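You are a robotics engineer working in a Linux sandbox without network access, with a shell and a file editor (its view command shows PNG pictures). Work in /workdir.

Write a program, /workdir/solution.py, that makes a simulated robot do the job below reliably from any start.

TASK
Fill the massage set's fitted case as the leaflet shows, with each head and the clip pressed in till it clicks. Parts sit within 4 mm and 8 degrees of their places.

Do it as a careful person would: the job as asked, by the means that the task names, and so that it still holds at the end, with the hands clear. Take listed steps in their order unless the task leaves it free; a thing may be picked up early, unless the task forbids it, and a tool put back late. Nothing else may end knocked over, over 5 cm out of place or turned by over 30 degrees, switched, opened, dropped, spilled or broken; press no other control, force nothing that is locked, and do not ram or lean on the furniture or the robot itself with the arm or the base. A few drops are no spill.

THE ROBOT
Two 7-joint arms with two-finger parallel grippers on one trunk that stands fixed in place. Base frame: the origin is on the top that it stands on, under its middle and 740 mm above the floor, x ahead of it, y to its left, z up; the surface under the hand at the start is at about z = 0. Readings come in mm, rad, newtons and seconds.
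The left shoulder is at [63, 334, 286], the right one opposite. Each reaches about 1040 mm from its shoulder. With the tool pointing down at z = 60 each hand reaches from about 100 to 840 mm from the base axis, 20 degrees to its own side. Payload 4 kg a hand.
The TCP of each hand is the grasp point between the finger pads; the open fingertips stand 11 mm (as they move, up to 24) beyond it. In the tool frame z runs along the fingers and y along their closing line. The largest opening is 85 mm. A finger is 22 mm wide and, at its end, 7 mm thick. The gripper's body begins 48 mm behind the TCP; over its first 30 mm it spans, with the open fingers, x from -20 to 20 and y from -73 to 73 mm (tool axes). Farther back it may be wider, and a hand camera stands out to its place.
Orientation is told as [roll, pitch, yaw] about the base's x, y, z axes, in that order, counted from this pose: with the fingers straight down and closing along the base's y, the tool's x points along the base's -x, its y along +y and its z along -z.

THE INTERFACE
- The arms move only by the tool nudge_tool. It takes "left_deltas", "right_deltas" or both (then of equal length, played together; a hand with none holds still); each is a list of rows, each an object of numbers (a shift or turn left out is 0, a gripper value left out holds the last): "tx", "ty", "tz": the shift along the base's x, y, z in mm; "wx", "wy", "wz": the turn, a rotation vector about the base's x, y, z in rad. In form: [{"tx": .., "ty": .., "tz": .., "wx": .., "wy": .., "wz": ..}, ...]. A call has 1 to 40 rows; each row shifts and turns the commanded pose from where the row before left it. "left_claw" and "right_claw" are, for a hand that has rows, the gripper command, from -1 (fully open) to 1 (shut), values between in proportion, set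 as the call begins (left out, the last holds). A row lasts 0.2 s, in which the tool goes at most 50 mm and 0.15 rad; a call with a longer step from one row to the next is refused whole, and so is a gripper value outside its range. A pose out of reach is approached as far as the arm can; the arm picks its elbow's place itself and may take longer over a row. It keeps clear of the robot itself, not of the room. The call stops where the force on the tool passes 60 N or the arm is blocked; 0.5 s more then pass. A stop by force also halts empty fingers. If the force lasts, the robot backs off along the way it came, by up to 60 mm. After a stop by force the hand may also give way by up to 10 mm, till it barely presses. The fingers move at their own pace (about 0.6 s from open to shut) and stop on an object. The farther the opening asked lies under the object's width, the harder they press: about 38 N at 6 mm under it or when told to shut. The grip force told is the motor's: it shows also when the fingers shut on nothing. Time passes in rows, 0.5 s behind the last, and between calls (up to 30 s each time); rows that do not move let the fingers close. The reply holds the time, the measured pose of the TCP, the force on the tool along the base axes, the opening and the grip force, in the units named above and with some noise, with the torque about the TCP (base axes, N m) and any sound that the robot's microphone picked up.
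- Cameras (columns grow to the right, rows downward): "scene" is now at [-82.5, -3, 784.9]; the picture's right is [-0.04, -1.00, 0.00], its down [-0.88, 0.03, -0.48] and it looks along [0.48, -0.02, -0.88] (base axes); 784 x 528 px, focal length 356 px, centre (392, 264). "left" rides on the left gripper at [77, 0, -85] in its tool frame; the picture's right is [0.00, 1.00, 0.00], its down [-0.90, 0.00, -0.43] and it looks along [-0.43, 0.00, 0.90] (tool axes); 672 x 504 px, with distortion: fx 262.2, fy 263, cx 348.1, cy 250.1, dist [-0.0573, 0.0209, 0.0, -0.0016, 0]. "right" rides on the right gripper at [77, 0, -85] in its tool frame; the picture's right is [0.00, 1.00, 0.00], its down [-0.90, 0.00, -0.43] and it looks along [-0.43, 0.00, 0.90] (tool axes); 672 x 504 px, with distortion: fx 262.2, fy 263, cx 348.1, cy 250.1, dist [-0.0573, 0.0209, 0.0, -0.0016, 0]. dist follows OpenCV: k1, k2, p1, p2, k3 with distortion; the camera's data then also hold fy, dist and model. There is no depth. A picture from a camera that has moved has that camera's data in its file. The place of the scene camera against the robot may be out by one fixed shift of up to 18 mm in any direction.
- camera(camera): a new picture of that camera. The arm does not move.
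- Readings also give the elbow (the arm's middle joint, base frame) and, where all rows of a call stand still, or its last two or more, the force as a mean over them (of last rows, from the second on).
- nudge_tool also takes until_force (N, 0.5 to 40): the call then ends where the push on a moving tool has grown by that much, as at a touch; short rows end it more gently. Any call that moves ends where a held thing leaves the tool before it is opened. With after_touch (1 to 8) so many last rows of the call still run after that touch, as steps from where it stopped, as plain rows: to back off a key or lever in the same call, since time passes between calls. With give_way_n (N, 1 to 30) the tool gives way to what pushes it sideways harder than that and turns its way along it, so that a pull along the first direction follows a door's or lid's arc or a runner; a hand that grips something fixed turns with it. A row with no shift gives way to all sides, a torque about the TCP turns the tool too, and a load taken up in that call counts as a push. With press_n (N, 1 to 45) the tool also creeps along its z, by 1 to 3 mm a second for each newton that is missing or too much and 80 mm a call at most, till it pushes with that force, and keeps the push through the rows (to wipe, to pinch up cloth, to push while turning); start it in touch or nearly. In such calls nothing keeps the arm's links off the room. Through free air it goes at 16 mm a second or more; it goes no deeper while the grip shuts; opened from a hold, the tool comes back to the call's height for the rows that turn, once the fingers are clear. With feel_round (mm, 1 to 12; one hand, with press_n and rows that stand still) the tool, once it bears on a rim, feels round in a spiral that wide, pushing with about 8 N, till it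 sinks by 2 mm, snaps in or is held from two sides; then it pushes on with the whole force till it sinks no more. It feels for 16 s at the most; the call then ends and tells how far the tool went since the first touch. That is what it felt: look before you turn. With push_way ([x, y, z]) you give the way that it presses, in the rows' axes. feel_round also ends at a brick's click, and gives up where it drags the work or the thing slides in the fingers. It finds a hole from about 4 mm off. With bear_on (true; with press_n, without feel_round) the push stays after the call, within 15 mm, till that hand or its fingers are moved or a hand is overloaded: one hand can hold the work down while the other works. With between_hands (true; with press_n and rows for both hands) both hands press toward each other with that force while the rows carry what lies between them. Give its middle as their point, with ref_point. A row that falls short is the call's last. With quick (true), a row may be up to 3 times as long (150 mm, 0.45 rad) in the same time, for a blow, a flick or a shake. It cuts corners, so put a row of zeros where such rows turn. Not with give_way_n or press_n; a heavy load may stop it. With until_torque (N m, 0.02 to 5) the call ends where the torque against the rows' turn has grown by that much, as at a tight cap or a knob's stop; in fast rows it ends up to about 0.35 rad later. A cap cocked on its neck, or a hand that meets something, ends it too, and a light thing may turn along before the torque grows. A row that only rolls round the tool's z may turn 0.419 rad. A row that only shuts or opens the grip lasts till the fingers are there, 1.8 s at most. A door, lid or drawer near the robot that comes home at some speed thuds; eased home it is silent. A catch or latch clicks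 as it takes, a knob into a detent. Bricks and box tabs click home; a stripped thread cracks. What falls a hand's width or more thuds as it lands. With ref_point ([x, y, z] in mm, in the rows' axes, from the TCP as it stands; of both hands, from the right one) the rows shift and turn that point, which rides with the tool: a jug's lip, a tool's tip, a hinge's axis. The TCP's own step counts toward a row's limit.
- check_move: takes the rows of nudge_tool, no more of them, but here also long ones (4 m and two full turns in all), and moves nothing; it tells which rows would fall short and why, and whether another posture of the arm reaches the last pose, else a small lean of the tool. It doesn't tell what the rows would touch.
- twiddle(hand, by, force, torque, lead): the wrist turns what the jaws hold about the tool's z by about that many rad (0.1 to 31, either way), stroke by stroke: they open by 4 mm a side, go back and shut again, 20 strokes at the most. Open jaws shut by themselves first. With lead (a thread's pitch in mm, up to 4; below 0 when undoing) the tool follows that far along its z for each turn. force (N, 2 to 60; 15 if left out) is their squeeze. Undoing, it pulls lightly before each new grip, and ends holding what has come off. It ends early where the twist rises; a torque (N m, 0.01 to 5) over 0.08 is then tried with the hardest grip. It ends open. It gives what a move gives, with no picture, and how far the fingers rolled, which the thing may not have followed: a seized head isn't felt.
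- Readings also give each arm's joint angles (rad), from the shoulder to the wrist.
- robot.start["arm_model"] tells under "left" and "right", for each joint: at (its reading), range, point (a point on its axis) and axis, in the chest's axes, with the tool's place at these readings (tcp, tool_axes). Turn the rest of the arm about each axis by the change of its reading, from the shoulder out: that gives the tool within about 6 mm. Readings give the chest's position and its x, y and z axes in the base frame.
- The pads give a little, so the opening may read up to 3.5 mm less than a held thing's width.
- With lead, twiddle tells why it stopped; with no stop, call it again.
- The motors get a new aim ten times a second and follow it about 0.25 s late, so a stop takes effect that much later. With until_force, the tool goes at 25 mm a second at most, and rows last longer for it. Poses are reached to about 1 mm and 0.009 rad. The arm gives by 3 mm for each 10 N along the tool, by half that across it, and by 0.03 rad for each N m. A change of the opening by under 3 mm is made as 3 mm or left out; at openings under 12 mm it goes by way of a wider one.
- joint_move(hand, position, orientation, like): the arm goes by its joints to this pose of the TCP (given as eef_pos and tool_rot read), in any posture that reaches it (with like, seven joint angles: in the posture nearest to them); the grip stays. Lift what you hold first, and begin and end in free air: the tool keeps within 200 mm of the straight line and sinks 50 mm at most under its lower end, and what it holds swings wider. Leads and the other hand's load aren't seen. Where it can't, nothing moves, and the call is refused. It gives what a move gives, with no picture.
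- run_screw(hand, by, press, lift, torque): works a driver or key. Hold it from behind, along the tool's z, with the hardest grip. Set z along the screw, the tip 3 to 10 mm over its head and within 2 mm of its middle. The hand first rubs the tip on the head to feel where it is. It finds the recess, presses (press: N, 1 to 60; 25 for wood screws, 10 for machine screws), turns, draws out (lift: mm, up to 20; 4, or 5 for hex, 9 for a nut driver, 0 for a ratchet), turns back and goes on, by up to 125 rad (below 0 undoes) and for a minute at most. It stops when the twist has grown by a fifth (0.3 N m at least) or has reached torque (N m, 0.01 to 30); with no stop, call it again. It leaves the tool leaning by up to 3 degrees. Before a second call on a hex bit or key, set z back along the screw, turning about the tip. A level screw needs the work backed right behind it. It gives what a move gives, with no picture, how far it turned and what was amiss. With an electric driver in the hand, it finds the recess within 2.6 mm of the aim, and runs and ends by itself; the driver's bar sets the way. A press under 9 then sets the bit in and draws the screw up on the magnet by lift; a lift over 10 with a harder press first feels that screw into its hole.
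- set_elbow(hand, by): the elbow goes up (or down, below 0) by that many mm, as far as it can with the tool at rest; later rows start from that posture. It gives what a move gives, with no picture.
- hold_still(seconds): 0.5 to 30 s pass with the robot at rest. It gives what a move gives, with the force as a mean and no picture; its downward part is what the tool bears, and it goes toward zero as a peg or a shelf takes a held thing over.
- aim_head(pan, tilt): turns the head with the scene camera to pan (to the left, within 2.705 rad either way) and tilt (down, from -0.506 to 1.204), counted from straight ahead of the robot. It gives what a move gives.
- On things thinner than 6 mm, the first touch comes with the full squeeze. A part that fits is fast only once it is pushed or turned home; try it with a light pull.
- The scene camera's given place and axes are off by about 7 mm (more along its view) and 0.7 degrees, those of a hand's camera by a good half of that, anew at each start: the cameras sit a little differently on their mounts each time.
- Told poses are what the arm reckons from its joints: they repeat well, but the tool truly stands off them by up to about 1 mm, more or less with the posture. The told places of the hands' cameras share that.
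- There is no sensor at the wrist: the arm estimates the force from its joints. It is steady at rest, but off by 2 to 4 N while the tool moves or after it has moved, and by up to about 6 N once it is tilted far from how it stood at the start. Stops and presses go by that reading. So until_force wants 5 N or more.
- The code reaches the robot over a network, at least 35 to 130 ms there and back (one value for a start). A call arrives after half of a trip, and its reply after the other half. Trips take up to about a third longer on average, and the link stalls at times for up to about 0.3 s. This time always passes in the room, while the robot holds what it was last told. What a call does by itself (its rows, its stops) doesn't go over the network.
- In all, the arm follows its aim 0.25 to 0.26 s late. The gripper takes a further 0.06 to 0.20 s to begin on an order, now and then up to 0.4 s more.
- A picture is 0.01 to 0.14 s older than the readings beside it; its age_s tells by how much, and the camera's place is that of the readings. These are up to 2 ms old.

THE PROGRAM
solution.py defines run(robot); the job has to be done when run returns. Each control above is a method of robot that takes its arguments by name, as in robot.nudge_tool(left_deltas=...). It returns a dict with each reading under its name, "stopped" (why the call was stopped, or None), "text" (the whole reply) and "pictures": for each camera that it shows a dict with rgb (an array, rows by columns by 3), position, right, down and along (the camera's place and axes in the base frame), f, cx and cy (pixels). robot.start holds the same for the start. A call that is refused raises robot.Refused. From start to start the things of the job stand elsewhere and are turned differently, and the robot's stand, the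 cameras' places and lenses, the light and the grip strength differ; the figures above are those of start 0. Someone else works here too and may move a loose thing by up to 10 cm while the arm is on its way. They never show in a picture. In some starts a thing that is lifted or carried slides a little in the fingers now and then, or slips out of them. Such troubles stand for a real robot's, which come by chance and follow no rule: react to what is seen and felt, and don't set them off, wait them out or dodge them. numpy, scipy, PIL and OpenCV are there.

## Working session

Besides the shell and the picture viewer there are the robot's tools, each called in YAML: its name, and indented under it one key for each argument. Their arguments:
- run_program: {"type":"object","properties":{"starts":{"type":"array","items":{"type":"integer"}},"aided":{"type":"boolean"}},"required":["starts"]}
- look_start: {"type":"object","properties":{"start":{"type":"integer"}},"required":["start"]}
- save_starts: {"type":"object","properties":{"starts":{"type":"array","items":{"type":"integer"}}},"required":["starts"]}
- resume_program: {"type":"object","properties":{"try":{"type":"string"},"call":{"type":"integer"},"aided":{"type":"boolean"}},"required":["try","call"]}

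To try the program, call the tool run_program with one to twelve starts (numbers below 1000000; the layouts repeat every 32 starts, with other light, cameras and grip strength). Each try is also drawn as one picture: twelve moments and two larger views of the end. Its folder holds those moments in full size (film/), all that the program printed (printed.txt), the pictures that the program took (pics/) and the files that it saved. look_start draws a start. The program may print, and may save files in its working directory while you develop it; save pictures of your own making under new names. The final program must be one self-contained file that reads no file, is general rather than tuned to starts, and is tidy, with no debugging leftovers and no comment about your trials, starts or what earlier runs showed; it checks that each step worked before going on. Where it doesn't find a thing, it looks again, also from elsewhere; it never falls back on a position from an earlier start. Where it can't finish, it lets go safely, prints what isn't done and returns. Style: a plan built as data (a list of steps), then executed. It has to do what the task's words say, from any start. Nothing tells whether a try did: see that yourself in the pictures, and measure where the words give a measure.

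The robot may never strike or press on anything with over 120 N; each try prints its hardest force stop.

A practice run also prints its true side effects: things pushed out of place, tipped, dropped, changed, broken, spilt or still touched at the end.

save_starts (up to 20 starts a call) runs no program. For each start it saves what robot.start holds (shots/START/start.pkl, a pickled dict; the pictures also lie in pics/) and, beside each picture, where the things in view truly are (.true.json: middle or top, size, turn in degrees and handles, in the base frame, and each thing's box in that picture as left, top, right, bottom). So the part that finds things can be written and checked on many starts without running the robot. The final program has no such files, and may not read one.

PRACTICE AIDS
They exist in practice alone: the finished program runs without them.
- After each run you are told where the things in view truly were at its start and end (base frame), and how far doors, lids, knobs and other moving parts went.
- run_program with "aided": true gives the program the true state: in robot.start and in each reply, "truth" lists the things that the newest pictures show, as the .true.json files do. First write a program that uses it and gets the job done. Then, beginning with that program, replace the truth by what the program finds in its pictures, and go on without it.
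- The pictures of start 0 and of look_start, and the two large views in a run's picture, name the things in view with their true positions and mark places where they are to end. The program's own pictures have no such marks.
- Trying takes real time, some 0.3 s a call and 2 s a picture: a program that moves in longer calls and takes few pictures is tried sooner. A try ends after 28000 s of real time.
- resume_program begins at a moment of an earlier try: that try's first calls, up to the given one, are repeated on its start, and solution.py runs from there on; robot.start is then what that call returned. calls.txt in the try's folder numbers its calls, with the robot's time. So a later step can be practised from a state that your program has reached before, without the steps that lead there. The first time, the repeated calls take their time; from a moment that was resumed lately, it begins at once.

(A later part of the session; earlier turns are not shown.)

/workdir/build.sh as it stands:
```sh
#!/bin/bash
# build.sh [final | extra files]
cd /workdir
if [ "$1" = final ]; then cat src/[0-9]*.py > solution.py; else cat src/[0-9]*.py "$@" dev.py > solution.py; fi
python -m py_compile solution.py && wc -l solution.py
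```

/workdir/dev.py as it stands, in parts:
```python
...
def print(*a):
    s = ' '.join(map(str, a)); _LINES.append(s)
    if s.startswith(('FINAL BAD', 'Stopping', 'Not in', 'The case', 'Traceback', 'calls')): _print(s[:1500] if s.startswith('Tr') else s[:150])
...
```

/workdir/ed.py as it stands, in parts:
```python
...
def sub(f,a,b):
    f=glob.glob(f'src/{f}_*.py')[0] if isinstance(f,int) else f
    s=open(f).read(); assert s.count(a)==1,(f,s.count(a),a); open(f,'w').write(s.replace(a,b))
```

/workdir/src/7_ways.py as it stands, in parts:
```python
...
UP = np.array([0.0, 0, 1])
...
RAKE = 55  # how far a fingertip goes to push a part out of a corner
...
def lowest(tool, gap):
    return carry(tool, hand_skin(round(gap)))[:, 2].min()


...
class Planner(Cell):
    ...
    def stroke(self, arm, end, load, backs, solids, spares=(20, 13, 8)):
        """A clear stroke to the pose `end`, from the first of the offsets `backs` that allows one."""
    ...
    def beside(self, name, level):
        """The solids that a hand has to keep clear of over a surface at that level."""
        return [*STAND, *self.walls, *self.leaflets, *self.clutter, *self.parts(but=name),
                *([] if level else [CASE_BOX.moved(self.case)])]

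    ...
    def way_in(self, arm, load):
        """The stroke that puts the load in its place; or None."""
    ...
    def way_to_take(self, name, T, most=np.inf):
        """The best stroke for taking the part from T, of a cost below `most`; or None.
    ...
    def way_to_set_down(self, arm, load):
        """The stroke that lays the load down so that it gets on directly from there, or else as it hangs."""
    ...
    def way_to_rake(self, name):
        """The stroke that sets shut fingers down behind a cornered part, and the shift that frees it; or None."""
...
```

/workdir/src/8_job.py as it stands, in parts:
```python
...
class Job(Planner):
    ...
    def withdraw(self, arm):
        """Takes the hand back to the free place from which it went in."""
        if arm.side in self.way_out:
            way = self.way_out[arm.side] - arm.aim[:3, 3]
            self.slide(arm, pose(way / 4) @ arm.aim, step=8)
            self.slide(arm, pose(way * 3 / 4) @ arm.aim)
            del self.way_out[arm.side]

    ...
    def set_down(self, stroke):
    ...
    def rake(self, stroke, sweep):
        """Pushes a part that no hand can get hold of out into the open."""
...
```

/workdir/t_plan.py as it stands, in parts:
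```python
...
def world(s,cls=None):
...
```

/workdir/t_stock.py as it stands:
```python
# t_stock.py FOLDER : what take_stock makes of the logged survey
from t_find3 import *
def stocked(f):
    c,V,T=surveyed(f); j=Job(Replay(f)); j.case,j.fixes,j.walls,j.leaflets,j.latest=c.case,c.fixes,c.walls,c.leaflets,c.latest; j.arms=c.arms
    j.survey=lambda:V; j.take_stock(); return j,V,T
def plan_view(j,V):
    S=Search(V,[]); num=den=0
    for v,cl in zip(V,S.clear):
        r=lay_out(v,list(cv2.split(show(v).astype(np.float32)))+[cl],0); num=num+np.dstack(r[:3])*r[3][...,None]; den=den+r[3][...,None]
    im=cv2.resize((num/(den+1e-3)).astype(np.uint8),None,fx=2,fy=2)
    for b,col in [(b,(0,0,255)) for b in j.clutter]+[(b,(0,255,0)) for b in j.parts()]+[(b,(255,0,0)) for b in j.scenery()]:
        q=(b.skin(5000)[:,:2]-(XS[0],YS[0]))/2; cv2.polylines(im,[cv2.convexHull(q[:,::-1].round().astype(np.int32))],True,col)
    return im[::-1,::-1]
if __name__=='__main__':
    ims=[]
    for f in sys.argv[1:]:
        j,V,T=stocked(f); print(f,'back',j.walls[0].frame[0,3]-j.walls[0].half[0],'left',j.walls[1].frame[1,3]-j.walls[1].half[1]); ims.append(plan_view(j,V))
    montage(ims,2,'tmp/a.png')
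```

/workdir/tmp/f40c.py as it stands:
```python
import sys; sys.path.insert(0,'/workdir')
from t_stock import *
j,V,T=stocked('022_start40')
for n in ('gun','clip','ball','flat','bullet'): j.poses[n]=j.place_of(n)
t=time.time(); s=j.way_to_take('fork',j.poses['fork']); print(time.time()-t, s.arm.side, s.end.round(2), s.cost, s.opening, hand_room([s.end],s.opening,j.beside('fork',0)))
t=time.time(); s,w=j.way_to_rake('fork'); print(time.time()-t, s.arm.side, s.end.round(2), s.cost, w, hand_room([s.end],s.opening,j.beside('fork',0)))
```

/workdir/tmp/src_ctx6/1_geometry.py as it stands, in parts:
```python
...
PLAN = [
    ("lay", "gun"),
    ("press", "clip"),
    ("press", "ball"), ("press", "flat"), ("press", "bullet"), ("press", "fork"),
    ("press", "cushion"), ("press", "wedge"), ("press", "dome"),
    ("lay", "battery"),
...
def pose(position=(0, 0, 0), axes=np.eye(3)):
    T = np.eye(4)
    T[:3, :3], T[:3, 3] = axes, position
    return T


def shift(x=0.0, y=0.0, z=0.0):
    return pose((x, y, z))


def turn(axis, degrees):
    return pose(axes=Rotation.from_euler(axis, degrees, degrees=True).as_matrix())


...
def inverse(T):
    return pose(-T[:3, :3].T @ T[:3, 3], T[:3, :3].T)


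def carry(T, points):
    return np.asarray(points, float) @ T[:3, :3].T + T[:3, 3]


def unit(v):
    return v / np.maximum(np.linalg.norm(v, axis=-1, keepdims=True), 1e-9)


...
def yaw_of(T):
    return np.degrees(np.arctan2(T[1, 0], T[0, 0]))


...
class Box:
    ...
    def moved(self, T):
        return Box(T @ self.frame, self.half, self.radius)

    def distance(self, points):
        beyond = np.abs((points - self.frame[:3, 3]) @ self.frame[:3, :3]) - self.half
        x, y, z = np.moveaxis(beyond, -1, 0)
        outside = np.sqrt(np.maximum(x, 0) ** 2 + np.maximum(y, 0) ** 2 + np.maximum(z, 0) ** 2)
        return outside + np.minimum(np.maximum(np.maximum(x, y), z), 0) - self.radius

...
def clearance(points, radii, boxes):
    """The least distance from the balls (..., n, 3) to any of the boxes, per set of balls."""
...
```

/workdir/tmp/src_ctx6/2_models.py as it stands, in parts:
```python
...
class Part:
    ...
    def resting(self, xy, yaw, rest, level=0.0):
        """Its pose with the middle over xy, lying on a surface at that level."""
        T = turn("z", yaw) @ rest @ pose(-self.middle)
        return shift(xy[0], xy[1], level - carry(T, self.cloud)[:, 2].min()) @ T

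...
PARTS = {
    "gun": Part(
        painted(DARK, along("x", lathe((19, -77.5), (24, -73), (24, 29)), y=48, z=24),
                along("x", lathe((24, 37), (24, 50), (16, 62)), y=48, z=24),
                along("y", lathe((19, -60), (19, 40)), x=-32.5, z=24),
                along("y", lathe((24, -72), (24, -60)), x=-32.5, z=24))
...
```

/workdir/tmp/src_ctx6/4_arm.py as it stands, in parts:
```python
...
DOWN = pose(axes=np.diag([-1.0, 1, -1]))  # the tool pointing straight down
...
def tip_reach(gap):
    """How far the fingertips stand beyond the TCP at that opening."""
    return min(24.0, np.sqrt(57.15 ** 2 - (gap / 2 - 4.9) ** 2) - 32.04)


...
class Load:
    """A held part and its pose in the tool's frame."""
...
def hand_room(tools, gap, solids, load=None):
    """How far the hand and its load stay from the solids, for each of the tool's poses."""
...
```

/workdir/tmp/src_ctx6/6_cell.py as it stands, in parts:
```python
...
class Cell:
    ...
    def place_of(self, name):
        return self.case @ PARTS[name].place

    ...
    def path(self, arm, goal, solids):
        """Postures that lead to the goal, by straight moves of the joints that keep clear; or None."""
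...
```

```bash
cd /workdir && cat > t_mc2.py <<'E'
from t_plan import *
rng=np.random.default_rng(int(sys.argv[1])); n_each=int(sys.argv[2]); tot=0; bad=0
for s in map(int,sys.argv[3:]):
    R,c=world(s); base=dict(c.poses); order=[n for _,n in PLAN]
    for _ in range(n_each):
        n=['gun','battery','bottle','charger','clip','fork','ball','wedge'][rng.integers(8)]
        if n not in base: continue
        c.poses={k:(c.place_of(k) if order.index(k)<order.index(n) else v) for k,v in base.items()}
        p=PARTS[n]; sol=c.beside(n,0)
        for _ in range(3000):
            xy=rng.uniform((60,-450),(720,800)); T=p.resting(xy,rng.uniform(0,360),p.rests[0]); sk=carry(T,p.skin)
            w=min(b.distance(sk).min() for b in c.walls); l=c.leaflets[0].distance(sk).min()
            if clearance(sk,0,sol)>20 and w>36 and (w<60 or l<40) and np.hypot(*xy)<760: break
        else: continue
        c.poses[n]=T; t=time.time(); st=c.way_to_take(n,T); tot+=1
        if not st:
            rk=c.way_to_rake(n); bad+=1
            print(s,n,xy.round(),'yaw',round(yaw_of(T)),'wall',round(w),'leaf',round(l),'RAKE' if rk else 'NONE',round(time.time()-t),flush=True)
print(bad,'of',tot)
E
(timeout 560 python t_mc2.py 1 14 0 1 2 3 4 5 > tmp/mc1.txt 2>&1 &) ; timeout 560 python t_mc2.py 2 14 6 7 8 9 10 11 > tmp/mc2.txt 2>&1; sleep 15; cat tmp/mc1.txt tmp/mc2.txt
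```

```text
3 battery [ 675. -127.] yaw 29 wall 37 leaf 38 NONE 4
1 of 84
7 battery [313. 373.] yaw -90 wall 50 leaf 338 RAKE 3
11 battery [273. 624.] yaw 85 wall 44 leaf 275 RAKE 3
2 of 84
```

```bash
cd /workdir && cat drops.py | head -50; cat > force.py <<'E'

# ---- practice only: force the rare branches
_RAKED, _HUNG = set(), set()
_adv = Job.advance
def _advance(self, action, name):
    arm = next((a for a in self.arms.values() if a.load), None)
    if arm is None and name in ('gun', 'clip', 'bullet', 'fork', 'battery', 'bottle') and name not in _RAKED and name in self.poses:
        for a in self.arms.values(): self.withdraw(a)
        _RAKED.add(name); r = self.way_to_rake(name); print('FORCED RAKE', name, r and r[1].round())
        if r: return self.rake(*r)
    if arm and name in ('ball', 'wedge', 'cushion') and name not in _HUNG and self.way_in(arm, arm.load):
        for a in self.arms.values(): self.withdraw(a)
        _HUNG.add(name); keep = PARTS[name].rests; PARTS[name].rests = []
        try: s = self.way_to_set_down(arm, arm.load)
        finally: PARTS[name].rests = keep
        print('FORCED HANG', name, s and s.end.round(2).tolist())
        if s: return self.set_down(s)
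    return _adv(self, action, name)
Job.advance = _advance
E
./build.sh force.py
```

```text
# ======================================================================== forced drops (practice only)
_adv, _co = Job.advance, Job.carry_out
def _advance(self, action, name):
    if not hasattr(self, 'dropped'):
        self.dropped = set(); self.rng = np.random.default_rng(int(abs(self.case[0, 3] * 1000)))
        self.dropped = {n for n in PARTS if self.rng.random() > 0.6}
    arm = next((a for a in self.arms.values() if a.load), None)
    if arm and name not in self.dropped and not self.way_out:
        self.dropped.add(name)
        for _ in range(20):
            p = carry(self.case, (self.rng.uniform(-200, 200), self.rng.uniform(-125, 125), 155))
            T = pose(p, arm.tool[:3, :3])
            found = list(self.vantages(arm, [T]))
            if found:
                self.travel(arm, found[0][1])
                self.set_fingers(arm, OPEN); self.set_fingers(arm, 0); self.look('scene'); self.look(arm.side)
                t = _tru(name)
                print(f'DROPPED {name} at', carry(inverse(self.case), p)[:2].round(), '->', carry(inverse(self.case), t['centre']).round(), 'tilt', t['tilt'])
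                break
    _adv(self, action, name)
def _carry_out(self, action, name):
    try: _co(self, action, name)
    except DeadEnd as e:
        print('DEAD:', e); self.stand_down()
Job.advance, Job.carry_out = _advance, _carry_out
2098 solution.py
```

run_program:
  starts: [40,42,44]
  aided: true

```text
start 40: the program ran to its end; ended at 1981 s after 956 calls; force stops 0; side effects: none; picture: runs/023_start40/film.png
truly, at the start (base frame, mm): fitted case middle [324.0, 207.0, 15.0], turned -91.0 degrees; display massage gun middle [72.0, 481.0, 24.0], turned 177.0 degrees; battery pack middle [426.0, 593.0, 18.0], turned 26.0 degrees; charger middle [115.0, -4.0, 32.0], turned 108.0 degrees; oil bottle middle [234.0, -140.0, 38.0], turned 117.0 degrees; ball head middle [69.0, -227.0, 16.0], turned 84.0 degrees; flat head middle [351.0, -149.0, 15.0], turned 15.0 degrees; bullet head middle [423.0, -150.0, 12.0], turned 63.0 degrees; fork head middle [596.0, 36.0, 10.0], turned -62.0 degrees; cushion head middle [514.0, -150.0, 18.0], turned -135.0 degrees; wedge head middle [356.0, -236.0, 11.0], turned -93.0 degrees; dome head middle [503.0, 26.0, 14.0], turned -77.0 degrees; holding clip middle [73.0, 205.0, 10.0], turned 27.0 degrees; leaflet middle [574.0, 304.0, 133.0], turned -85.0 degrees; bulb cage middle [315.0, -325.0, 38.0], turned -90.0 degrees; bulb cage middle [315.0, -415.0, 38.0], turned -90.0 degrees
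truly, at the end (base frame, mm): fitted case middle [324.0, 206.0, 15.0], turned -91.0 degrees; display massage gun middle [298.0, 286.0, 36.0], turned -90.0 degrees; battery pack middle [273.0, 167.0, 30.0], turned -92.0 degrees; charger middle [242.0, 82.0, 44.0], turned 89.0 degrees; oil bottle middle [317.0, 81.0, 50.0], turned 91.0 degrees; ball head middle [409.0, 358.0, 45.0], turned 146.0 degrees; flat head middle [408.0, 306.0, 38.0], turned 179.0 degrees; bullet head middle [407.0, 255.0, 46.0], turned -43.0 degrees; fork head middle [406.0, 205.0, 45.0], turned 89.0 degrees; cushion head middle [405.0, 154.0, 41.0], turned 77.0 degrees; wedge head middle [404.0, 103.0, 45.0], turned -91.0 degrees; dome head middle [403.0, 52.0, 38.0], turned 177.0 degrees; holding clip middle [281.0, 319.0, 39.0], turned -91.0 degrees; bulb cage middle [315.0, -415.0, 38.0], turned -90.0 degrees; bulb cage middle [315.0, -325.0, 38.0], turned -90.0 degrees; green shade middle [215.0, -420.0, 9.0], turned -90.0 degrees
The case is filled.
calls 956 clock 1981.0 real 1084 cpu 329

start 42: the program ran to its end; ended at 1577 s after 787 calls; force stops 0; side effects: none; picture: runs/023_start42/film.png
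truly, at the start (base frame, mm): fitted case middle [320.0, 55.0, 15.0], turned -176.0 degrees; display massage gun middle [152.0, 544.0, 24.0], turned 177.0 degrees; battery pack middle [441.0, 309.0, 18.0], turned -12.0 degrees; charger middle [540.0, -410.0, 32.0], turned 14.0 degrees; oil bottle middle [445.0, -208.0, 38.0], turned 75.0 degrees; ball head middle [307.0, -254.0, 16.0], turned -120.0 degrees; flat head middle [462.0, -111.0, 15.0], turned 156.0 degrees; bullet head middle [445.0, -359.0, 12.0], turned -132.0 degrees; fork head middle [271.0, -138.0, 10.0], turned 9.0 degrees; cushion head middle [609.0, -221.0, 18.0], turned 35.0 degrees; wedge head middle [161.0, -265.0, 11.0], turned -63.0 degrees; dome head middle [514.0, -312.0, 14.0], turned 77.0 degrees; holding clip middle [206.0, 294.0, 10.0], turned -158.0 degrees; bulb cage middle [365.0, -425.0, 38.0], turned -90.0 degrees; bulb cage middle [365.0, -515.0, 38.0], turned -90.0 degrees; pink shade middle [265.0, -425.0, 9.0], turned -90.0 degrees
truly, at the end (base frame, mm): fitted case middle [320.0, 55.0, 15.0], turned -176.0 degrees; display massage gun middle [399.0, 89.0, 36.0], turned -177.0 degrees; battery pack middle [277.0, 100.0, 30.0], turned 3.0 degrees; charger middle [191.0, 125.0, 44.0], turned -176.0 degrees; oil bottle middle [194.0, 53.0, 50.0], turned 152.0 degrees; ball head middle [478.0, -17.0, 45.0], turned 92.0 degrees; flat head middle [428.0, -20.0, 38.0], turned -69.0 degrees; bullet head middle [376.0, -24.0, 46.0], turned 37.0 degrees; fork head middle [325.0, -27.0, 45.0], turned 3.0 degrees; cushion head middle [275.0, -30.0, 41.0], turned 19.0 degrees; wedge head middle [224.0, -33.0, 45.0], turned -176.0 degrees; dome head middle [173.0, -36.0, 38.0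], turned 93.0 degrees
The case is filled.
calls 787 clock 1577.0 real 853 cpu 232

start 44: the program ran to its end; ended at 1543 s after 784 calls; force stops 0; side effects: none; picture: runs/023_start44/film.png
truly, at the start (base frame, mm): fitted case middle [388.0, 72.0, 15.0], turned -91.0 degrees; display massage gun middle [270.0, 494.0, 24.0], turned 133.0 degrees; battery pack middle [495.0, 406.0, 18.0], turned -23.0 degrees; charger middle [496.0, -161.0, 32.0], turned 85.0 degrees; oil bottle middle [416.0, -212.0, 38.0], turned 108.0 degrees; ball head middle [271.0, -259.0, 16.0], turned 125.0 degrees; flat head middle [601.0, -348.0, 15.0], turned -10.0 degrees; bullet head middle [489.0, -311.0, 12.0], turned -19.0 degrees; fork head middle [121.0, -63.0, 10.0], turned 83.0 degrees; cushion head middle [117.0, -233.0, 18.0], turned 105.0 degrees; wedge head middle [372.0, -352.0, 11.0], turned 49.0 degrees; dome head middle [227.0, -53.0, 14.0], turned -39.0 degrees; holding clip middle [72.0, 179.0, 10.0], turned 65.0 degrees; leaflet middle [640.0, 110.0, 133.0], turned -89.0 degrees; bulb cage middle [365.0, -475.0, 38.0], turned -90.0 degrees; bulb cage middle [365.0, -565.0, 38.0], turned -90.0 degrees
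truly, at the end (base frame, mm): fitted case middle [388.0, 72.0, 15.0], turned -91.0 degrees; display massage gun middle [362.0, 153.0, 36.0], turned -91.0 degrees; battery pack middle [338.0, 32.0, 30.0], turned -91.0 degrees; charger middle [307.0, -53.0, 44.0], turned 89.0 degrees; oil bottle middle [381.0, -52.0, 50.0], turned 137.0 degrees; ball head middle [472.0, 224.0, 45.0], turned 164.0 degrees; flat head middle [472.0, 172.0, 38.0], turned 119.0 degrees; bullet head middle [471.0, 121.0, 46.0], turned -2.0 degrees; fork head middle [470.0, 71.0, 45.0], turned 89.0 degrees; cushion head middle [469.0, 20.0, 41.0], turned 97.0 degrees; wedge head middle [469.0, -31.0, 45.0], turned -91.0 degrees; dome head middle [468.0, -82.0, 38.0], turned -172.0 degrees; holding clip middle [345.0, 185.0, 39.0], turned 89.0 degrees; leaflet middle [640.0, 110.0, 133.0], turned -89.0 degrees; bulb cage middle [365.0, -475.0, 38.0], turned -90.0 degrees
The case is filled.
calls 784 clock 1542.5 real 840 cpu 236
```

```bash
cd /workdir && for s in 40 42 44; do echo "== $s"; grep -n "FORCED\|found\|^[a-z]*: \|FINAL" runs/023_start$s/dbg.txt | cut -c1-200; done
```

```text
== 40
5:FORCED RAKE gun [52. 19.  0.]
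7:gun: the gun has been pushed out of its corner
9:[55 162s]  found [ 1.  -0.1  0.8] {'name': 'display massage gun', 'centre': [99.0, 490.0, 24.0], 'size': [155.0, 144.0, 48.0], 'yaw': 167.0, 'tilt': 0, 'foot_top_z': [0.0, 48.0]}
38:FORCED RAKE clip [-52. -19.   0.]
40:clip: the clip has been pushed out of its corner
44:[137 344s]  found [-0.  -0.3  2. ] {'name': 'holding clip', 'centre': [32.0, 182.0, 10.0], 'size': [82.0, 20.0, 54.0], 'yaw': 33.0, 'tilt': 90, 'foot_top_z': [0.0, 20.0]}
51:clip: the right arm did not get through: stopped (right hand): the held thing left the tool; the commanded pose is now the measured one
52:clip: the clip slipped out of the fingers
55:[165 407s]  found [ 0.5 -0.4  1. ] {'name': 'holding clip', 'centre': [6.0, 261.0, 27.0], 'size': [82.0, 20.0, 54.0], 'yaw': 27.0, 'tilt': 180, 'foot_top_z': [0.0, 54.0]}
65:clip: the right arm did not get through: stopped (right hand): the held thing left the tool; the commanded pose is now the measured one
66:clip: the clip slipped out of the fingers
69:[203 494s]  found [-0.5 -2.   1.8] {'name': 'holding clip', 'centre': [322.0, 76.0, 38.0], 'size': [82.0, 20.0, 54.0], 'yaw': 20.0, 'tilt': 90, 'foot_top_z': [28.0, 48.0]}
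86:ball: the ball is not where it was
89:[262 620s]  found [-0.2 -0.5  0.5] {'name': 'ball head', 'centre': [69.0, -227.0, 16.0], 'size': [38.0, 38.0, 66.0], 'yaw': 84.0, 'tilt': 78, 'foot_top_z': [-9.0, 41.0]}
95:ball: the right hand was stopped: stopped in row 4 (right hand): the held thing left the tool; the commanded pose is now the measured one
96:ball: the ball slipped out of the fingers
99:[285 683s]  found [ 0.5 -0.2  1.2] {'name': 'ball head', 'centre': [72.0, -210.0, 16.0], 'size': [38.0, 38.0, 66.0], 'yaw': 82.0, 'tilt': 78, 'foot_top_z': [-9.0, 42.0]}
108:FORCED HANG ball [[0.71, -0.0, -0.71, 309.15], [-0.0, -1.0, 0.0, -58.89], [-0.71, 0.0, -0.71, 43.37], [0.0, 0.0, 0.0, 1.0]]
113:ball: the ball could not be laid flat
116:[331 777s]  found [-0.6 -0.6 -2. ] {'name': 'ball head', 'centre': [288.0, -62.0, 16.0], 'size': [38.0, 38.0, 66.0], 'yaw': 92.0, 'tilt': 78, 'foot_top_z': [-13.0, 45.0]}
143:FORCED RAKE bullet [28. 48.  0.]
145:bullet: the bullet has been pushed out of its corner
147:[419 944s]  found [-0.8  0.3  1.4] {'name': 'bullet head', 'centre': [440.0, -110.0, 12.0], 'size': [24.0, 24.0, 68.0], 'yaw': -17.0, 'tilt': 90, 'foot_top_z': [-2.0, 26.0]}
153:bullet: the right arm did not get through: stopped (right hand): the held thing left the tool; the commanded pose is now the measured one
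154:bullet: the bullet slipped out of the fingers
156:[448 1003s]  found [-0.7 -0.3  1.6] {'name': 'bullet head', 'centre': [280.0, -163.0, 12.0], 'size': [24.0, 24.0, 68.0], 'yaw': -46.0, 'tilt': 90, 'foot_top_z': [-5.0, 29.0]}
178:FORCED RAKE fork [ 28. -48.   0.]
181:fork: the fork has been pushed out of its corner
184:[525 1163s]  found [-0.8  0.3  1.8] {'name': 'fork head', 'centre': [626.0, 16.0, 10.0], 'size': [36.0, 20.0, 66.0], 'yaw': -17.0, 'tilt': 94, 'foot_top_z': [-3.0, 22.0]}
217:FORCED HANG cushion [[0.71, -0.0, -0.71, 311.97], [-0.0, -1.0, 0.0, -60.77], [-0.71, 0.0, -0.71, 42.0], [0.0, 0.0, 0.0, 1.0]]
221:cushion: the cushion could not be laid flat
223:[627 1358s]  found [-0.8 -0.4  0.6] {'name': 'cushion head', 'centre': [293.0, -58.0, 16.0], 'size': [35.0, 35.0, 58.0], 'yaw': 89.0, 'tilt': 77, 'foot_top_z': [-11.0, 43.0]}
245:FORCED HANG wedge [[-0.61, -0.5, -0.61, 309.32], [-0.35, 0.87, -0.35, -52.22], [0.71, 0.0, -0.71, 43.63], [0.0, 0.0, 0.0, 1.0]]
250:wedge: the wedge could not be laid flat
253:[709 1511s]  found [-1.1  0.1  0.9] {'name': 'wedge head', 'centre': [300.0, -56.0, 16.0], 'size': [34.0, 22.0, 66.0], 'yaw': 26.0, 'tilt': 79, 'foot_top_z': [-7.0, 39.0]}
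287:FORCED RAKE battery [52. 19.  0.]
289:battery: the battery has been pushed out of its corner
291:[819 1712s]  found [ 2.1  2.1 -0.6] {'name': 'battery pack', 'centre': [446.0, 603.0, 18.0], 'size': [35.0, 92.0, 35.0], 'yaw': 34.0, 'tilt': 0, 'foot_top_z': [0.0, 35.0]}
318:FORCED RAKE bottle [55.  0.  0.]
321:bottle: the bottle has been pushed out of its corner
324:[922 1909s]  found [-0.9 -0.3  2.5] {'name': 'oil bottle', 'centre': [264.0, -140.0, 38.0], 'size': [32.0, 32.0, 75.0], 'yaw': 108.0, 'tilt': 0, 'foot_top_z': [0.0, 75.0]}
336:FINAL OK gun 1.3/0/1 clip 0.1/0/0 ball 0.6/0/0 flat 0.6/2/0 bullet 0.6/1/0 fork 0.4/1/0 cushion 0.4/1/0 wedge 0.5/1/0 dome 0.7/0/0 battery 1.8/0/1 charger 1.9/0/0 bottle 0.5/0/0
== 42
5:FORCED RAKE gun [55.  0.  0.]
7:gun: the gun has been pushed out of its corner
9:[54 156s]  found [ 1.1 -0.2  0.4] {'name': 'display massage gun', 'centre': [152.0, 544.0, 24.0], 'size': [155.0, 144.0, 48.0], 'yaw': 177.0, 'tilt': 0, 'foot_top_z': [0.0, 48.0]}
25:FORCED RAKE clip [55.  0.  0.]
27:clip: the clip has been pushed out of its corner
30:[112 266s]  found [ 0.3 -0.2  1.8] {'name': 'holding clip', 'centre': [250.0, 303.0, 10.0], 'size': [82.0, 20.0, 54.0], 'yaw': -160.0, 'tilt': 90, 'foot_top_z': [0.0, 20.0]}
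53:FORCED HANG ball [[0.71, -0.0, -0.71, 384.37], [-0.0, -1.0, -0.0, -134.81], [-0.71, -0.0, -0.71, 42.94], [0.0, 0.0, 0.0, 1.0]]
56:ball: the ball could not be laid flat
58:[193 420s]  found [-0.6 -0.2  0.3] {'name': 'ball head', 'centre': [365.0, -135.0, 16.0], 'size': [38.0, 38.0, 66.0], 'yaw': 90.0, 'tilt': 78, 'foot_top_z': [-9.0, 42.0]}
64:   REFUSED 204 joint_move it found no way there; nothing moved
80:flat: the left hand was stopped: stopped in row 4 (left hand): the held thing left the tool; the commanded pose is now the measured one
81:flat: the flat slipped out of the fingers
84:[254 542s]  found [ 0.6 -1.   1.6] {'name': 'flat head', 'centre': [452.0, -113.0, 15.0], 'size': [36.0, 36.0, 52.0], 'yaw': -158.0, 'tilt': 78, 'foot_top_z': [-13.0, 43.0]}
94:   REFUSED 280 joint_move it found no way there; nothing moved
101:FORCED RAKE bullet [-27.  48.   0.]
103:bullet: the bullet has been pushed out of its corner
105:[312 658s]  found [ 0.2 -0.1  1.9] {'name': 'bullet head', 'centre': [415.0, -329.0, 12.0], 'size': [24.0, 24.0, 68.0], 'yaw': 149.0, 'tilt': 90, 'foot_top_z': [-5.0, 28.0]}
120:FORCED RAKE fork [55.  0.  0.]
123:fork: the fork has been pushed out of its corner
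126:[369 766s]  found [-0.2 -0.6  1.4] {'name': 'fork head', 'centre': [316.0, -125.0, 10.0], 'size': [36.0, 20.0, 66.0], 'yaw': 28.0, 'tilt': 94, 'foot_top_z': [-3.0, 22.0]}
148:FORCED HANG cushion [[0.71, -0.0, -0.71, 313.2], [-0.0, -1.0, 0.0, -134.45], [-0.71, 0.0, -0.71, 43.95], [0.0, 0.0, 0.0, 1.0]]
153:cushion: the cushion could not be laid flat
156:[448 921s]  found [ 0.1  0.2 -0.5] {'name': 'cushion head', 'centre': [296.0, -139.0, 18.0], 'size': [35.0, 35.0, 58.0], 'yaw': -91.0, 'tilt': 90, 'foot_top_z': [-4.0, 39.0]}
162:   REFUSED 460 joint_move it found no way there; nothing moved
180:FORCED HANG wedge [[0.35, -0.87, -0.35, 302.24], [-0.61, -0.5, 0.61, -147.77], [-0.71, -0.0, -0.71, 43.13], [0.0, 0.0, 0.0, 1.0]]
184:wedge: the wedge could not be laid flat
186:[531 1076s]  found [-1.  -0.2  0.5] {'name': 'wedge head', 'centre': [290.0, -142.0, 16.0], 'size': [34.0, 22.0, 66.0], 'yaw': -51.0, 'tilt': 79, 'foot_top_z': [-7.0, 39.0]}
192:   REFUSED 544 joint_move it found no way there; nothing moved
199:wedge: the wedge stays on the rim
223:FORCED RAKE battery [42. 35.  0.]
225:battery: the battery has been pushed out of its corner
227:[641 1296s]  found [ 0.8 -0.  -1. ] {'name': 'battery pack', 'centre': [467.0, 317.0, 18.0], 'size': [35.0, 92.0, 35.0], 'yaw': 3.0, 'tilt': 0, 'foot_top_z': [0.0, 35.0]}
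247:charger: the right arm did not get through: stopped (right hand): the held thing left the tool; the commanded pose is now the measured one
248:charger: the charger slipped out of the fingers
250:[695 1394s]  found [-0.6 -0.5  1.5] {'name': 'charger', 'centre': [546.0, -347.0, 32.0], 'size': [45.0, 29.0, 64.0], 'yaw': 29.0, 'tilt': 0, 'foot_top_z': [0.0, 64.0]}
261:FORCED RAKE bottle [55.  0.  0.]
264:bottle: the bottle has been pushed out of its corner
267:[756 1511s]  found [-0.7 -0.3  2.5] {'name': 'oil bottle', 'centre': [492.0, -207.0, 38.0], 'size': [32.0, 32.0, 75.0], 'yaw': 79.0, 'tilt': 0, 'foot_top_z': [0.0, 75.0]}
279:FINAL OK gun 0.6/0/1 clip 0.8/0/1 ball 0.9/1/0 flat 0.6/1/0 bullet 1.0/1/0 fork 0.7/0/1 cushion 0.4/1/0 wedge 0.9/1/0 dome 1.6/1/0 battery 1.7/0/1 charger 1.5/0/0 bottle 2.0/0/0
== 44
4:FORCED RAKE gun [-42.  35.   0.]
6:gun: the gun has been pushed out of its corner
8:[53 161s]  found [ 0.1 -1.5 -0.4] {'name': 'display massage gun', 'centre': [242.0, 510.0, 24.0], 'size': [155.0, 144.0, 48.0], 'yaw': 143.0, 'tilt': 0, 'foot_top_z': [0.0, 48.0]}
24:FORCED RAKE clip [55.  0.  0.]
26:clip: the clip has been pushed out of its corner
29:[110 275s]  found [0.3 0.8 1.3] {'name': 'holding clip', 'centre': [113.0, 172.0, 10.0], 'size': [82.0, 20.0, 54.0], 'yaw': 57.0, 'tilt': 90, 'foot_top_z': [0.0, 20.0]}
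37:clip: the right arm did not get through: stopped (right hand): the held thing left the tool; the commanded pose is now the measured one
38:clip: the clip slipped out of the fingers
41:[142 346s]  found [0.3 0.5 0.9] {'name': 'holding clip', 'centre': [88.0, 207.0, 10.0], 'size': [82.0, 20.0, 54.0], 'yaw': 32.0, 'tilt': 90, 'foot_top_z': [0.0, 20.0]}
47:   REFUSED 153 joint_move it found no way there; nothing moved
62:   REFUSED 193 joint_move it found no way there; nothing moved
65:FORCED HANG ball [[0.0, 1.0, 0.0, 194.67], [0.71, -0.0, -0.71, 53.91], [-0.71, -0.0, -0.71, 42.99], [0.0, 0.0, 0.0, 1.0]]
70:ball: the ball could not be laid flat
73:[227 518s]  found [0.3 0.1 1. ] {'name': 'ball head', 'centre': [190.0, 42.0, 16.0], 'size': [38.0, 38.0, 66.0], 'yaw': -179.0, 'tilt': 78, 'foot_top_z': [-13.0, 46.0]}
94:flat: the right arm did not get through: stopped (right hand): the held thing left the tool; the commanded pose is now the measured one
95:flat: the flat slipped out of the fingers
97:[287 640s]  found [-0.4 -1.5  0.8] {'name': 'flat head', 'centre': [533.0, -237.0, 15.0], 'size': [36.0, 36.0, 52.0], 'yaw': 5.0, 'tilt': 78, 'foot_top_z': [-14.0, 44.0]}
113:FORCED RAKE bullet [55.  0.  0.]
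115:bullet: the bullet has been pushed out of its corner
117:[341 745s]  found [ 0.1 -0.2  0.5] {'name': 'bullet head', 'centre': [518.0, -274.0, 12.0], 'size': [24.0, 24.0, 68.0], 'yaw': 57.0, 'tilt': 90, 'foot_top_z': [0.0, 24.0]}
132:FORCED RAKE fork [-28. -48.   0.]
135:fork: the fork has been pushed out of its corner
138:[399 850s]  found [-0.5 -1.   0.8] {'name': 'fork head', 'centre': [94.0, -92.0, 10.0], 'size': [36.0, 20.0, 66.0], 'yaw': 47.0, 'tilt': 94, 'foot_top_z': [-3.0, 22.0]}
162:   REFUSED 453 joint_move it found no way there; nothing moved
165:FORCED HANG cushion [[0.0, 1.0, -0.0, 194.88], [0.71, -0.0, -0.71, 57.31], [-0.71, 0.0, -0.71, 42.81], [0.0, 0.0, 0.0, 1.0]]
170:cushion: the cushion could not be laid flat
173:[488 1026s]  found [ 0.6 -0.4  0.3] {'name': 'cushion head', 'centre': [199.0, 47.0, 18.0], 'size': [35.0, 35.0, 58.0], 'yaw': 177.0, 'tilt': 90, 'foot_top_z': [-1.0, 36.0]}
195:FORCED HANG wedge [[-0.71, 0.0, -0.71, 208.59], [-0.0, 1.0, -0.0, 39.75], [0.71, 0.0, -0.71, 43.38], [0.0, 0.0, 0.0, 1.0]]
200:wedge: the wedge could not be laid flat
203:[568 1175s]  found [ 0.6 -0.7  0.1] {'name': 'wedge head', 'centre': [209.0, 38.0, 16.0], 'size': [34.0, 22.0, 66.0], 'yaw': 176.0, 'tilt': 79, 'foot_top_z': [-7.0, 39.0]}
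232:FORCED RAKE battery [52. 19.  0.]
234:battery: the battery has been pushed out of its corner
236:[668 1352s]  found [ 1.3 -0.2 -0.1] {'name': 'battery pack', 'centre': [523.0, 407.0, 18.0], 'size': [35.0, 92.0, 35.0], 'yaw': -10.0, 'tilt': 0, 'foot_top_z': [0.0, 35.0]}
261:FORCED RAKE bottle [55.  0.  0.]
263:bottle: the bottle has been pushed out of its corner
265:[755 1497s]  found [-0.4 -0.5  1. ] {'name': 'oil bottle', 'centre': [438.0, -214.0, 38.0], 'size': [32.0, 32.0, 75.0], 'yaw': 102.0, 'tilt': 0, 'foot_top_z': [0.0, 75.0]}
276:FINAL OK gun 0.6/0/0 clip 0.1/0/0 ball 0.8/0/0 flat 0.6/1/0 bullet 0.6/2/0 fork 0.4/1/0 cushion 0.4/1/0 wedge 0.9/1/0 dome 0.9/0/0 battery 0.6/0/0 charger 1.6/0/0 bottle 1.0/0/0
```

```bash
cd /workdir && python - <<'E'
from ed import sub
sub(7,'''            strokes = []
            for yaw, pitch in product(range(0, 360, 30), (0, -20, 20, 40)):
                tool = pose(middle) @ turn("z", yaw) @ DOWN @ turn("y", pitch) @ shift(z=-tip_reach(0))
                tool = shift(z=level + 4 - lowest(tool, 0)) @ tool
                tools = [pose(-back * unit(sweep)) @ tool for back in range(0, 90, 5)]
                free = hand_room(tools, 0, own) > 3
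                for end in [tools[k] for k in range(1, len(tools)) if free[k] and not free[k - 1]][:1]:
                    if hand_room([pose(share * sweep) @ end for share in shares], 0, solids).min() > 3:
                        load = Load(name, inverse(end) @ T, 0)
                        strokes += [self.stroke(arm, end, load, [80 * UP], solids + own, (0,))
                                    for arm in self.arms.values()]
''','''            strokes = []
            for yaw, pitch in product(range(0, 360, 30), (0, -20, 20, 40)):
                tool = pose(middle) @ turn("z", yaw) @ DOWN @ turn("y", pitch) @ shift(z=-tip_reach(0))
                tool = shift(z=level + 4 - lowest(tool, 0)) @ tool
                tools = [pose(-back * unit(sweep)) @ tool for back in range(0, 120, 5)]
                gaps = hand_room(tools, 0, own)
                end = tools[np.argmax((gaps > 3) & (np.minimum.accumulate(gaps) < -3))]
                if gaps.min() < -3 and hand_room([pose(s * sweep) @ end for s in shares], 0, solids).min() > 3:
                    strokes += [self.stroke(arm, end, Load(name, inverse(end) @ T, 0), [80 * UP], solids + own, (0,))
                                for arm in self.arms.values()]
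''')
E
python tmp/f40c.py; cat > tmp/f42.py <<'E'
import sys; sys.path.insert(0,'/workdir')
from t_stock import *
j,V,T=stocked('023_start42')
for n in PARTS:
    t=time.time(); r=j.way_to_rake(n)
    if not r: print(n,'none'); continue
    s,w=r; own=[b.moved(j.poses[n]) for b in PARTS[n].boxes]
    print(n,round(time.time()-t,1), s.arm.side, w.round(), hand_room([pose(k*w)@s.end for k in (0,.25,.5,1)],0,own))
E
python tmp/f42.py; cat src/5_finding.py
```

```text
1.1633307933807373 left [[  0.47  -0.88  -0.02 596.08]
 [ -0.87  -0.47   0.14  34.62]
 [ -0.13  -0.04  -0.99  22.73]
 [  0.     0.     0.     1.  ]] 19.822997667111938 79.0 [9.77]
1.8623735904693604 left [[  0.38   0.87   0.32 565.56]
 [  0.66  -0.5    0.56  61.97]
 [  0.64   0.    -0.77  29.46]
 [  0.     0.     0.     1.  ]] 2.456673622071285 [ 27.5  -47.63   0.  ] [3.88]
gun 0.9 left [55.  0.  0.] [  4.38   2.26  -8.49 -10.15]
clip 0.5 right [55.  0.  0.] [ 6.03 -3.93 -4.13 -1.88]
ball 1.7 left [42. 35.  0.] [  7.37  -2.75  -7.51 -15.18]
flat 2.2 right [ 42. -35.   0.] [  6.26  -1.29  -8.03 -10.44]
bullet 1.3 right [-27.  48.   0.] [  6.69  -2.6  -10.39  -6.52]
fork 1.0 right [-52. -19.   0.] [ 7.55 -1.5  -8.95 -6.92]
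cushion 1.7 right [55.  0.  0.] [ 6.94 -3.28 -5.62 -6.93]
wedge 1.3 left [28. 48.  0.] [  5.07  -5.1   -8.7  -10.72]
dome 1.5 right [55.  0.  0.] [ 6.77 -5.89 -9.19 -2.72]
battery 0.9 left [42. 35.  0.] [  6.19   0.65   0.65 -11.35]
charger 1.0 right [55.  0.  0.] [  7.8   -5.34  -5.35 -13.06]
bottle 1.5 right [55.  0.  0.] [ 7.1  -0.48 -1.68 -4.52]
# ---------------------------------------------------------------------------- finding things

PITCH = 4
XS, YS = np.arange(-100, 860, PITCH), np.arange(-860, 900, PITCH)  # a grid over the table


def lay_out(view, images, level, xs=XS, ys=YS):
    """The view's images as seen from straight above, on a grid at that level."""
    pixels = view.project(np.stack(np.meshgrid(xs, ys, [level], indexing="ij"), -1)[:, :, 0])
    return [sample(image, pixels) for image in images]


@lru_cache(None)
def case_pattern(yaw):
    """The case from above, on the grid: light foam within a dark rim and around dark pockets."""
    pattern, inside = np.zeros((2, 232, 232), np.float32)
    def draw(image, corners, value):
        fine = corners @ turn("z", yaw)[:2, :2].T * 2 / PITCH + 116.5
        cv2.fillPoly(image, [np.round(16 * fine[:, ::-1]).astype(np.int32)], value, shift=4)
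    draw(inside, rectangle(0, 0, 382, 232), 1)
    draw(pattern, FOAM, 1)
    for pocket in POCKETS:
        draw(pattern, pocket, 0)
    pattern = inside * (pattern - smooth(pattern, 8) / np.maximum(smooth(inside, 8), 1e-3))
    return cv2.resize(pattern, (116, 116), interpolation=cv2.INTER_AREA)


def find_case(view, others=(), near=None):
    """The case's fit in the view: anywhere, or turned much like the pose `near` and close to it."""
    light, seen = lay_out(view, [np.log(view.grey + 0.05), view.clear(others)], FOAM_TOP)
    light = seen * np.clip(light - smooth(light * seen, 4) / (smooth(seen, 4) + 1e-3), -0.25, 0.25)
    yaws, within = range(0, 360, 3), 1
    if near is not None:
        yaws = round(yaw_of(near) / 3) * 3 + np.arange(-3, 4, 3)
        within = np.hypot(XS[:, None] - near[0, 3], YS - near[1, 3]) < 50
    guesses = []
    for yaw in yaws:
        score = cv2.filter2D(light, -1, case_pattern(yaw % 360), borderType=cv2.BORDER_CONSTANT) * within
        i, j = np.unravel_index(score.argmax(), score.shape)
        guesses.append((score[i, j], XS[i], YS[j], yaw))
    _, x, y, yaw = max(guesses)
    return fit_case(shift(x, y) @ turn("z", yaw), [view], others, slack=SEEN_ASKEW)


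def calibrate(case, views):
    """The case's pose, and how each camera truly sits against its told pose, from the case's edges."""
    cameras = sorted({view.camera for view in views})
    slack = [[30, 30, 0.05, 2e-4, 2e-4, 0.1]]
    slack += [[20 if camera == "scene" else 6] * 3 + [0.012] * 3 for camera in cameras]
    slack += [[0.6] * 3 + [0.0015] * 3] * len(views)
    stiffness = 1 / np.ravel(slack) ** 2
    moved = np.zeros((len(slack), 6))
    for _ in range(3):
        normal, pull = np.diag(stiffness), -stiffness * moved.ravel()
        here = case @ twist(moved[0])
        for k, view in enumerate(views):
            blocks = [1 + cameras.index(view.camera), 1 + len(cameras) + k]
            view.eye = view.told @ twist(moved[blocks].sum(0))
            seen = fit_case(here, [view], slack=SEEN_ASKEW) if moved.any() else find_case(view, near=here)
            if seen.good():
                edges = case_edges(seen.pose, view, 2)
                slopes = np.zeros((len(edges.points), len(slack), 6))
                slopes[:, 0], slopes[:, blocks] = edges.slopes(here), -edges.slopes(view.eye)[:, None]
                offsets = edges.offsets + slopes[:, 0] @ untwist(inverse(here) @ seen.pose)
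                slopes = slopes.reshape(len(offsets), -1)
                weighted = slopes.T * edges.weights(2) * 4
                normal, pull = normal + weighted @ slopes, pull + weighted @ offsets
        moved += np.linalg.solve(normal, pull).reshape(-1, 6)
    fixes = {camera: twist(moved[1 + k]) for k, camera in enumerate(cameras)}
    for view in views:
        view.eye = view.told @ fixes[view.camera]
    return levelled(case @ twist(moved[0])), fixes


def find_leaflets(views, earlier):
    """The poses of the leaflets that stand at the back of the table; the `earlier` ones are tried too."""
    feet = np.array(list(product(range(400, 660, 10), range(-1200, 520, 10), (-3, 0, 3))), float)
    turns = Rotation.from_euler("z", feet[:, 2], degrees=True).as_matrix().transpose(0, 2, 1)
    border, inward = (v[np.arange(len(v)) // 4 % 2 == 0] for v in LEAFLET_EDGES)
    inner, outer = ((border + s * inward) @ turns + (feet * (1, 1, 0))[:, None] for s in (7, -7))
    contrast, seen = 0, 1
    for view in views:
        light, clear = np.log(cv2.dilate(view.grey, np.ones((3, 3))) + 0.05), view.clear()
        near, far = view.project(inner), view.project(outer)
        both = sample(clear, near) * sample(clear, far)
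        contrast, seen = contrast + both * np.clip(sample(light, near) - sample(light, far), -0.15, 0.15), seen + both
    found = []
    for _ in range(2):
        def vacant(y):
            return np.all([np.abs(y - leaflet.pose[1, 3]) > 430 for leaflet in found], 0)
        score, guesses = (contrast / seen).sum(1) + 10 * vacant(feet[:, 1]), [T for T in earlier if vacant(T[1, 3])]
        for _ in range(9):
            x, y, yaw = feet[score.argmax()]
            score[(np.abs(feet - (x, y, yaw)) < (15, 25, 1)).all(1)] = -np.inf
            guesses.append(shift(x, y) @ turn("z", yaw))
        slack = ON_A_SURFACE * (1, 1, 1, 1, 1, 0.2)
        fits = [fit(leaflet_edges, T, views, T, slack, (9, 7, 5, 3, 3)) for T in guesses]
        DEBUG.append(fits)
        found.append(max(fits, key=lambda leaflet: leaflet.share * leaflet.count))
    return [leaflet.pose for k, leaflet in enumerate(found) if k == 0 or leaflet.good(0.45, 15)]


def find_walls(views, others):
    """The x of the back wall and the y of the left one, from the dark seams at their feet."""
    depth, weight = np.zeros((2, 2, len(XS), len(YS)))
    for view in views:
        light, seen = lay_out(view, [np.log(view.grey + 0.05), view.clear(others)], 0)
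        seen = cv2.erode(seen, np.ones((9, 9)))
        for axis in (0, 1):
            beside = np.minimum(np.roll(light, 4, axis), np.roll(light, -4, axis))
            depth[axis] += seen * np.clip(beside - light, -0.05, 0.15)
            weight[axis] += seen
    back = np.sum(depth[0], 1) / (np.sum(weight[0], 1) + 150)
    x = XS[np.argmax(back * (XS > 600))]
    rows = XS < x
    left = np.sum(depth[1][rows], 0) / (np.sum(weight[1][rows], 0) + 60)
    return x, YS[np.argmax(left * (YS > 400))]


def showing(points, colour):
    """The corners of that portion of a piece that shows its colour: white is bright only on top."""
    return points[points[:, 2] > points[:, 2].max() - 2] if colour == WHITE else points


def stencils(part, T, eye, spot, pitch, half):
    """For each of the part's colours, weights that are high on its image and low just around it.

    The image is the one cast from the eye onto a level grid, centred on the spot.
    """
    def draw(points, shade):
        cast = eye + (points - eye) * (spot[2] - eye[2]) / np.minimum(points[:, 2:] - eye[2], -1)
        cells = np.round(16 * ((cast - spot)[:, 1::-1] / pitch + half)).astype(np.int32)
        cv2.fillConvexPoly(paint, cv2.convexHull(cells), shade, shift=4)

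    paint = np.zeros((2 * half + 1,) * 2, np.uint8)
    solids = [(carry(T, solid), colour) for solid, colour in part.pieces]
    for points, colour in sorted(solids, key=lambda s: -np.linalg.norm(s[0].mean(0) - eye)):
        if colour not in part.colours or colour == WHITE:
            draw(points, 1)
        if colour in part.colours:
            draw(showing(points, colour), part.colours.index(colour) + 2)
    ring = (cv2.dilate(paint, np.ones((5, 5))) > 0) & (paint == 0)
    rim = cv2.erode(paint, np.ones((5, 5))) == 0
    inside = [(paint == k + 2) * (1 + 2 * rim) for k in range(len(part.colours))]
    return [(own / (own.sum() + 2) - ring / (ring.sum() + 1)).astype(np.float32) for own in inside]


class Search:
    """Looks for parts in a set of views, past the things that are known already."""

    def __init__(self, views, others):
        self.views, self.others = views, others
        self.clear = [view.clear(others) for view in views]

    def agreed(self, colour, level):
        """On the grid: which share of the views that see a cell show the colour there, and their number."""
        shown, seen = np.sum([lay_out(view, [view.mask(colour) * clear, clear], level)
                              for view, clear in zip(self.views, self.clear)], 0)
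        return shown / np.maximum(seen, 0.7), seen

    def find(self, part, rests, level, measure, where):
        """The part's likeliest pose, lying at that level in one of those ways, as (worth, pose or None).

        `where` tells whether a spot comes into question, and `measure` fits the part to the views.
        """
        usual = part.resting((0, 0), 0, rests[0], level)
        solid, colour = part.pieces[0]
        share = self.agreed(colour, showing(carry(usual, solid), colour)[:, 2].mean())[0]
        share = smooth(share, part.size / 4 / PITCH) - 0.7 * smooth(share, part.size * 0.8 / PITCH)
        peaks = np.argwhere((share > 0.12) & (share == cv2.dilate(share, np.ones((11, 11)))))
        spots = []
        for i, j in sorted(peaks, key=lambda cell: -share[tuple(cell)]):
            spot = np.array([XS[i], YS[j], carry(usual, part.middle)[2]])
            if where(spot) and all(np.linalg.norm(spot - other) > 25 for other in spots):
                spots.append(spot)
        guesses = [guess for spot in spots[:12] for guess in self.match(part, rests, spot, level)]
        best = (0, None)
        for k, (score, T, views) in enumerate(sorted(guesses, key=lambda guess: -guess[0])[:5]):
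            middle = pose(carry(T, part.middle))
            for yaw in (0, -12, 12) if k < 2 else (0,):
                found = measure(part, middle @ turn("z", yaw) @ inverse(middle) @ T, views, reaches=FROM_AFAR)
                DEBUG.append((score, found))
                worth = min(score, 0.9) * found.share * found.count / (found.count + 80)
                if worth > max(best[0], 0.1) and found.good(0.4, 20):
                    best = worth, found.pose
                if found.good(0.8):
                    break
        return best

    def match(self, part, rests, spot, level):
        """The best (score, pose, views) for each way of resting near that spot."""
        pitch = part.size / 18
        half, reach = 30, 12
        ticks = pitch * np.arange(-half - reach, half + reach + 1)
        patches = []
        for view, clear in zip(self.views, self.clear):
            seen, *masks = lay_out(view, [clear, *map(view.mask, part.colours)], spot[2],
                                   spot[0] + ticks, spot[1] + ticks)
            ray = view.eye[:3, 3] - spot
            worth = seen[half:-half, half:-half].mean() ** 2 * min(view.focus[0] * ray[2] / (ray @ ray), 0.8)
            if worth > 0.04:
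                patches.append((worth, view, [(mask - 0.5) * seen for mask in masks], seen))
        patches = sorted(patches, key=lambda patch: -patch[0])[:4]
        best = []
        for rest in rests if patches else ():
            guesses = []
            for yaw in range(0, 360, 12):
                T = part.resting(spot, yaw, rest, level)
                score, total = 0, 0
                for worth, view, masks, seen in patches:
                    for mask, stencil in zip(masks, stencils(part, T, view.eye[:3, 3], spot, pitch, half)):
                        score += worth * cv2.matchTemplate(mask, stencil, cv2.TM_CCORR)
                        total += worth * (0.1 + 0.45 * np.sum(np.abs(stencil) * seen[reach:-reach, reach:-reach]))
                i, j = np.unravel_index(score.argmax(), score.shape)
                guesses.append((score[i, j] / total, shift((i - reach) * pitch, (j - reach) * pitch) @ T))
            best.append((*max(guesses, key=lambda guess: guess[0]), [patch[1] for patch in patches]))
        return best

    def clutter(self):
        """Boxes around whatever else the views agree to stand on the table."""
        boxes = []
        for level, top in ((12, 32), (40, 62), (65, 90)):
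            share, seen = self.agreed(None, level)
            there = cv2.morphologyEx(np.uint8((share > 0.75) & (seen > 1.5)), cv2.MORPH_CLOSE, np.ones((5, 5)))
            cells = np.argwhere(there)
            points = np.c_[XS[cells[:, 0]], YS[cells[:, 1]], np.full(len(cells), 12)]
            for b in (*self.others, *STAND):
                there[tuple(cells[b.distance(points) < 14].T)] = 0
            for outline in cv2.findContours(there, cv2.RETR_EXTERNAL, cv2.CHAIN_APPROX_SIMPLE)[0]:
                (i, j), sides, yaw = cv2.minAreaRect(np.ascontiguousarray(outline[:, 0, ::-1]))
                if min(sides) * PITCH > 8:
                    frame = shift(XS[0] + i * PITCH, YS[0] + j * PITCH, top / 2) @ turn("z", yaw)
                    boxes.append(Box(frame, np.r_[np.array(sides) * PITCH / 2 + 4, top / 2]))
        return boxes


def sight(view, points, others):
    """How well the view shows each point on the table, from 0 to 1."""
    rays = view.eye[:3, 3] - points
    sharpness = view.focus[0] * rays[:, 2] ** 2 / np.linalg.norm(rays, axis=1) ** 3
    return view.sees(points, others, grow=5) * np.minimum(sharpness / 0.5, 1)


DEBUG = []
```

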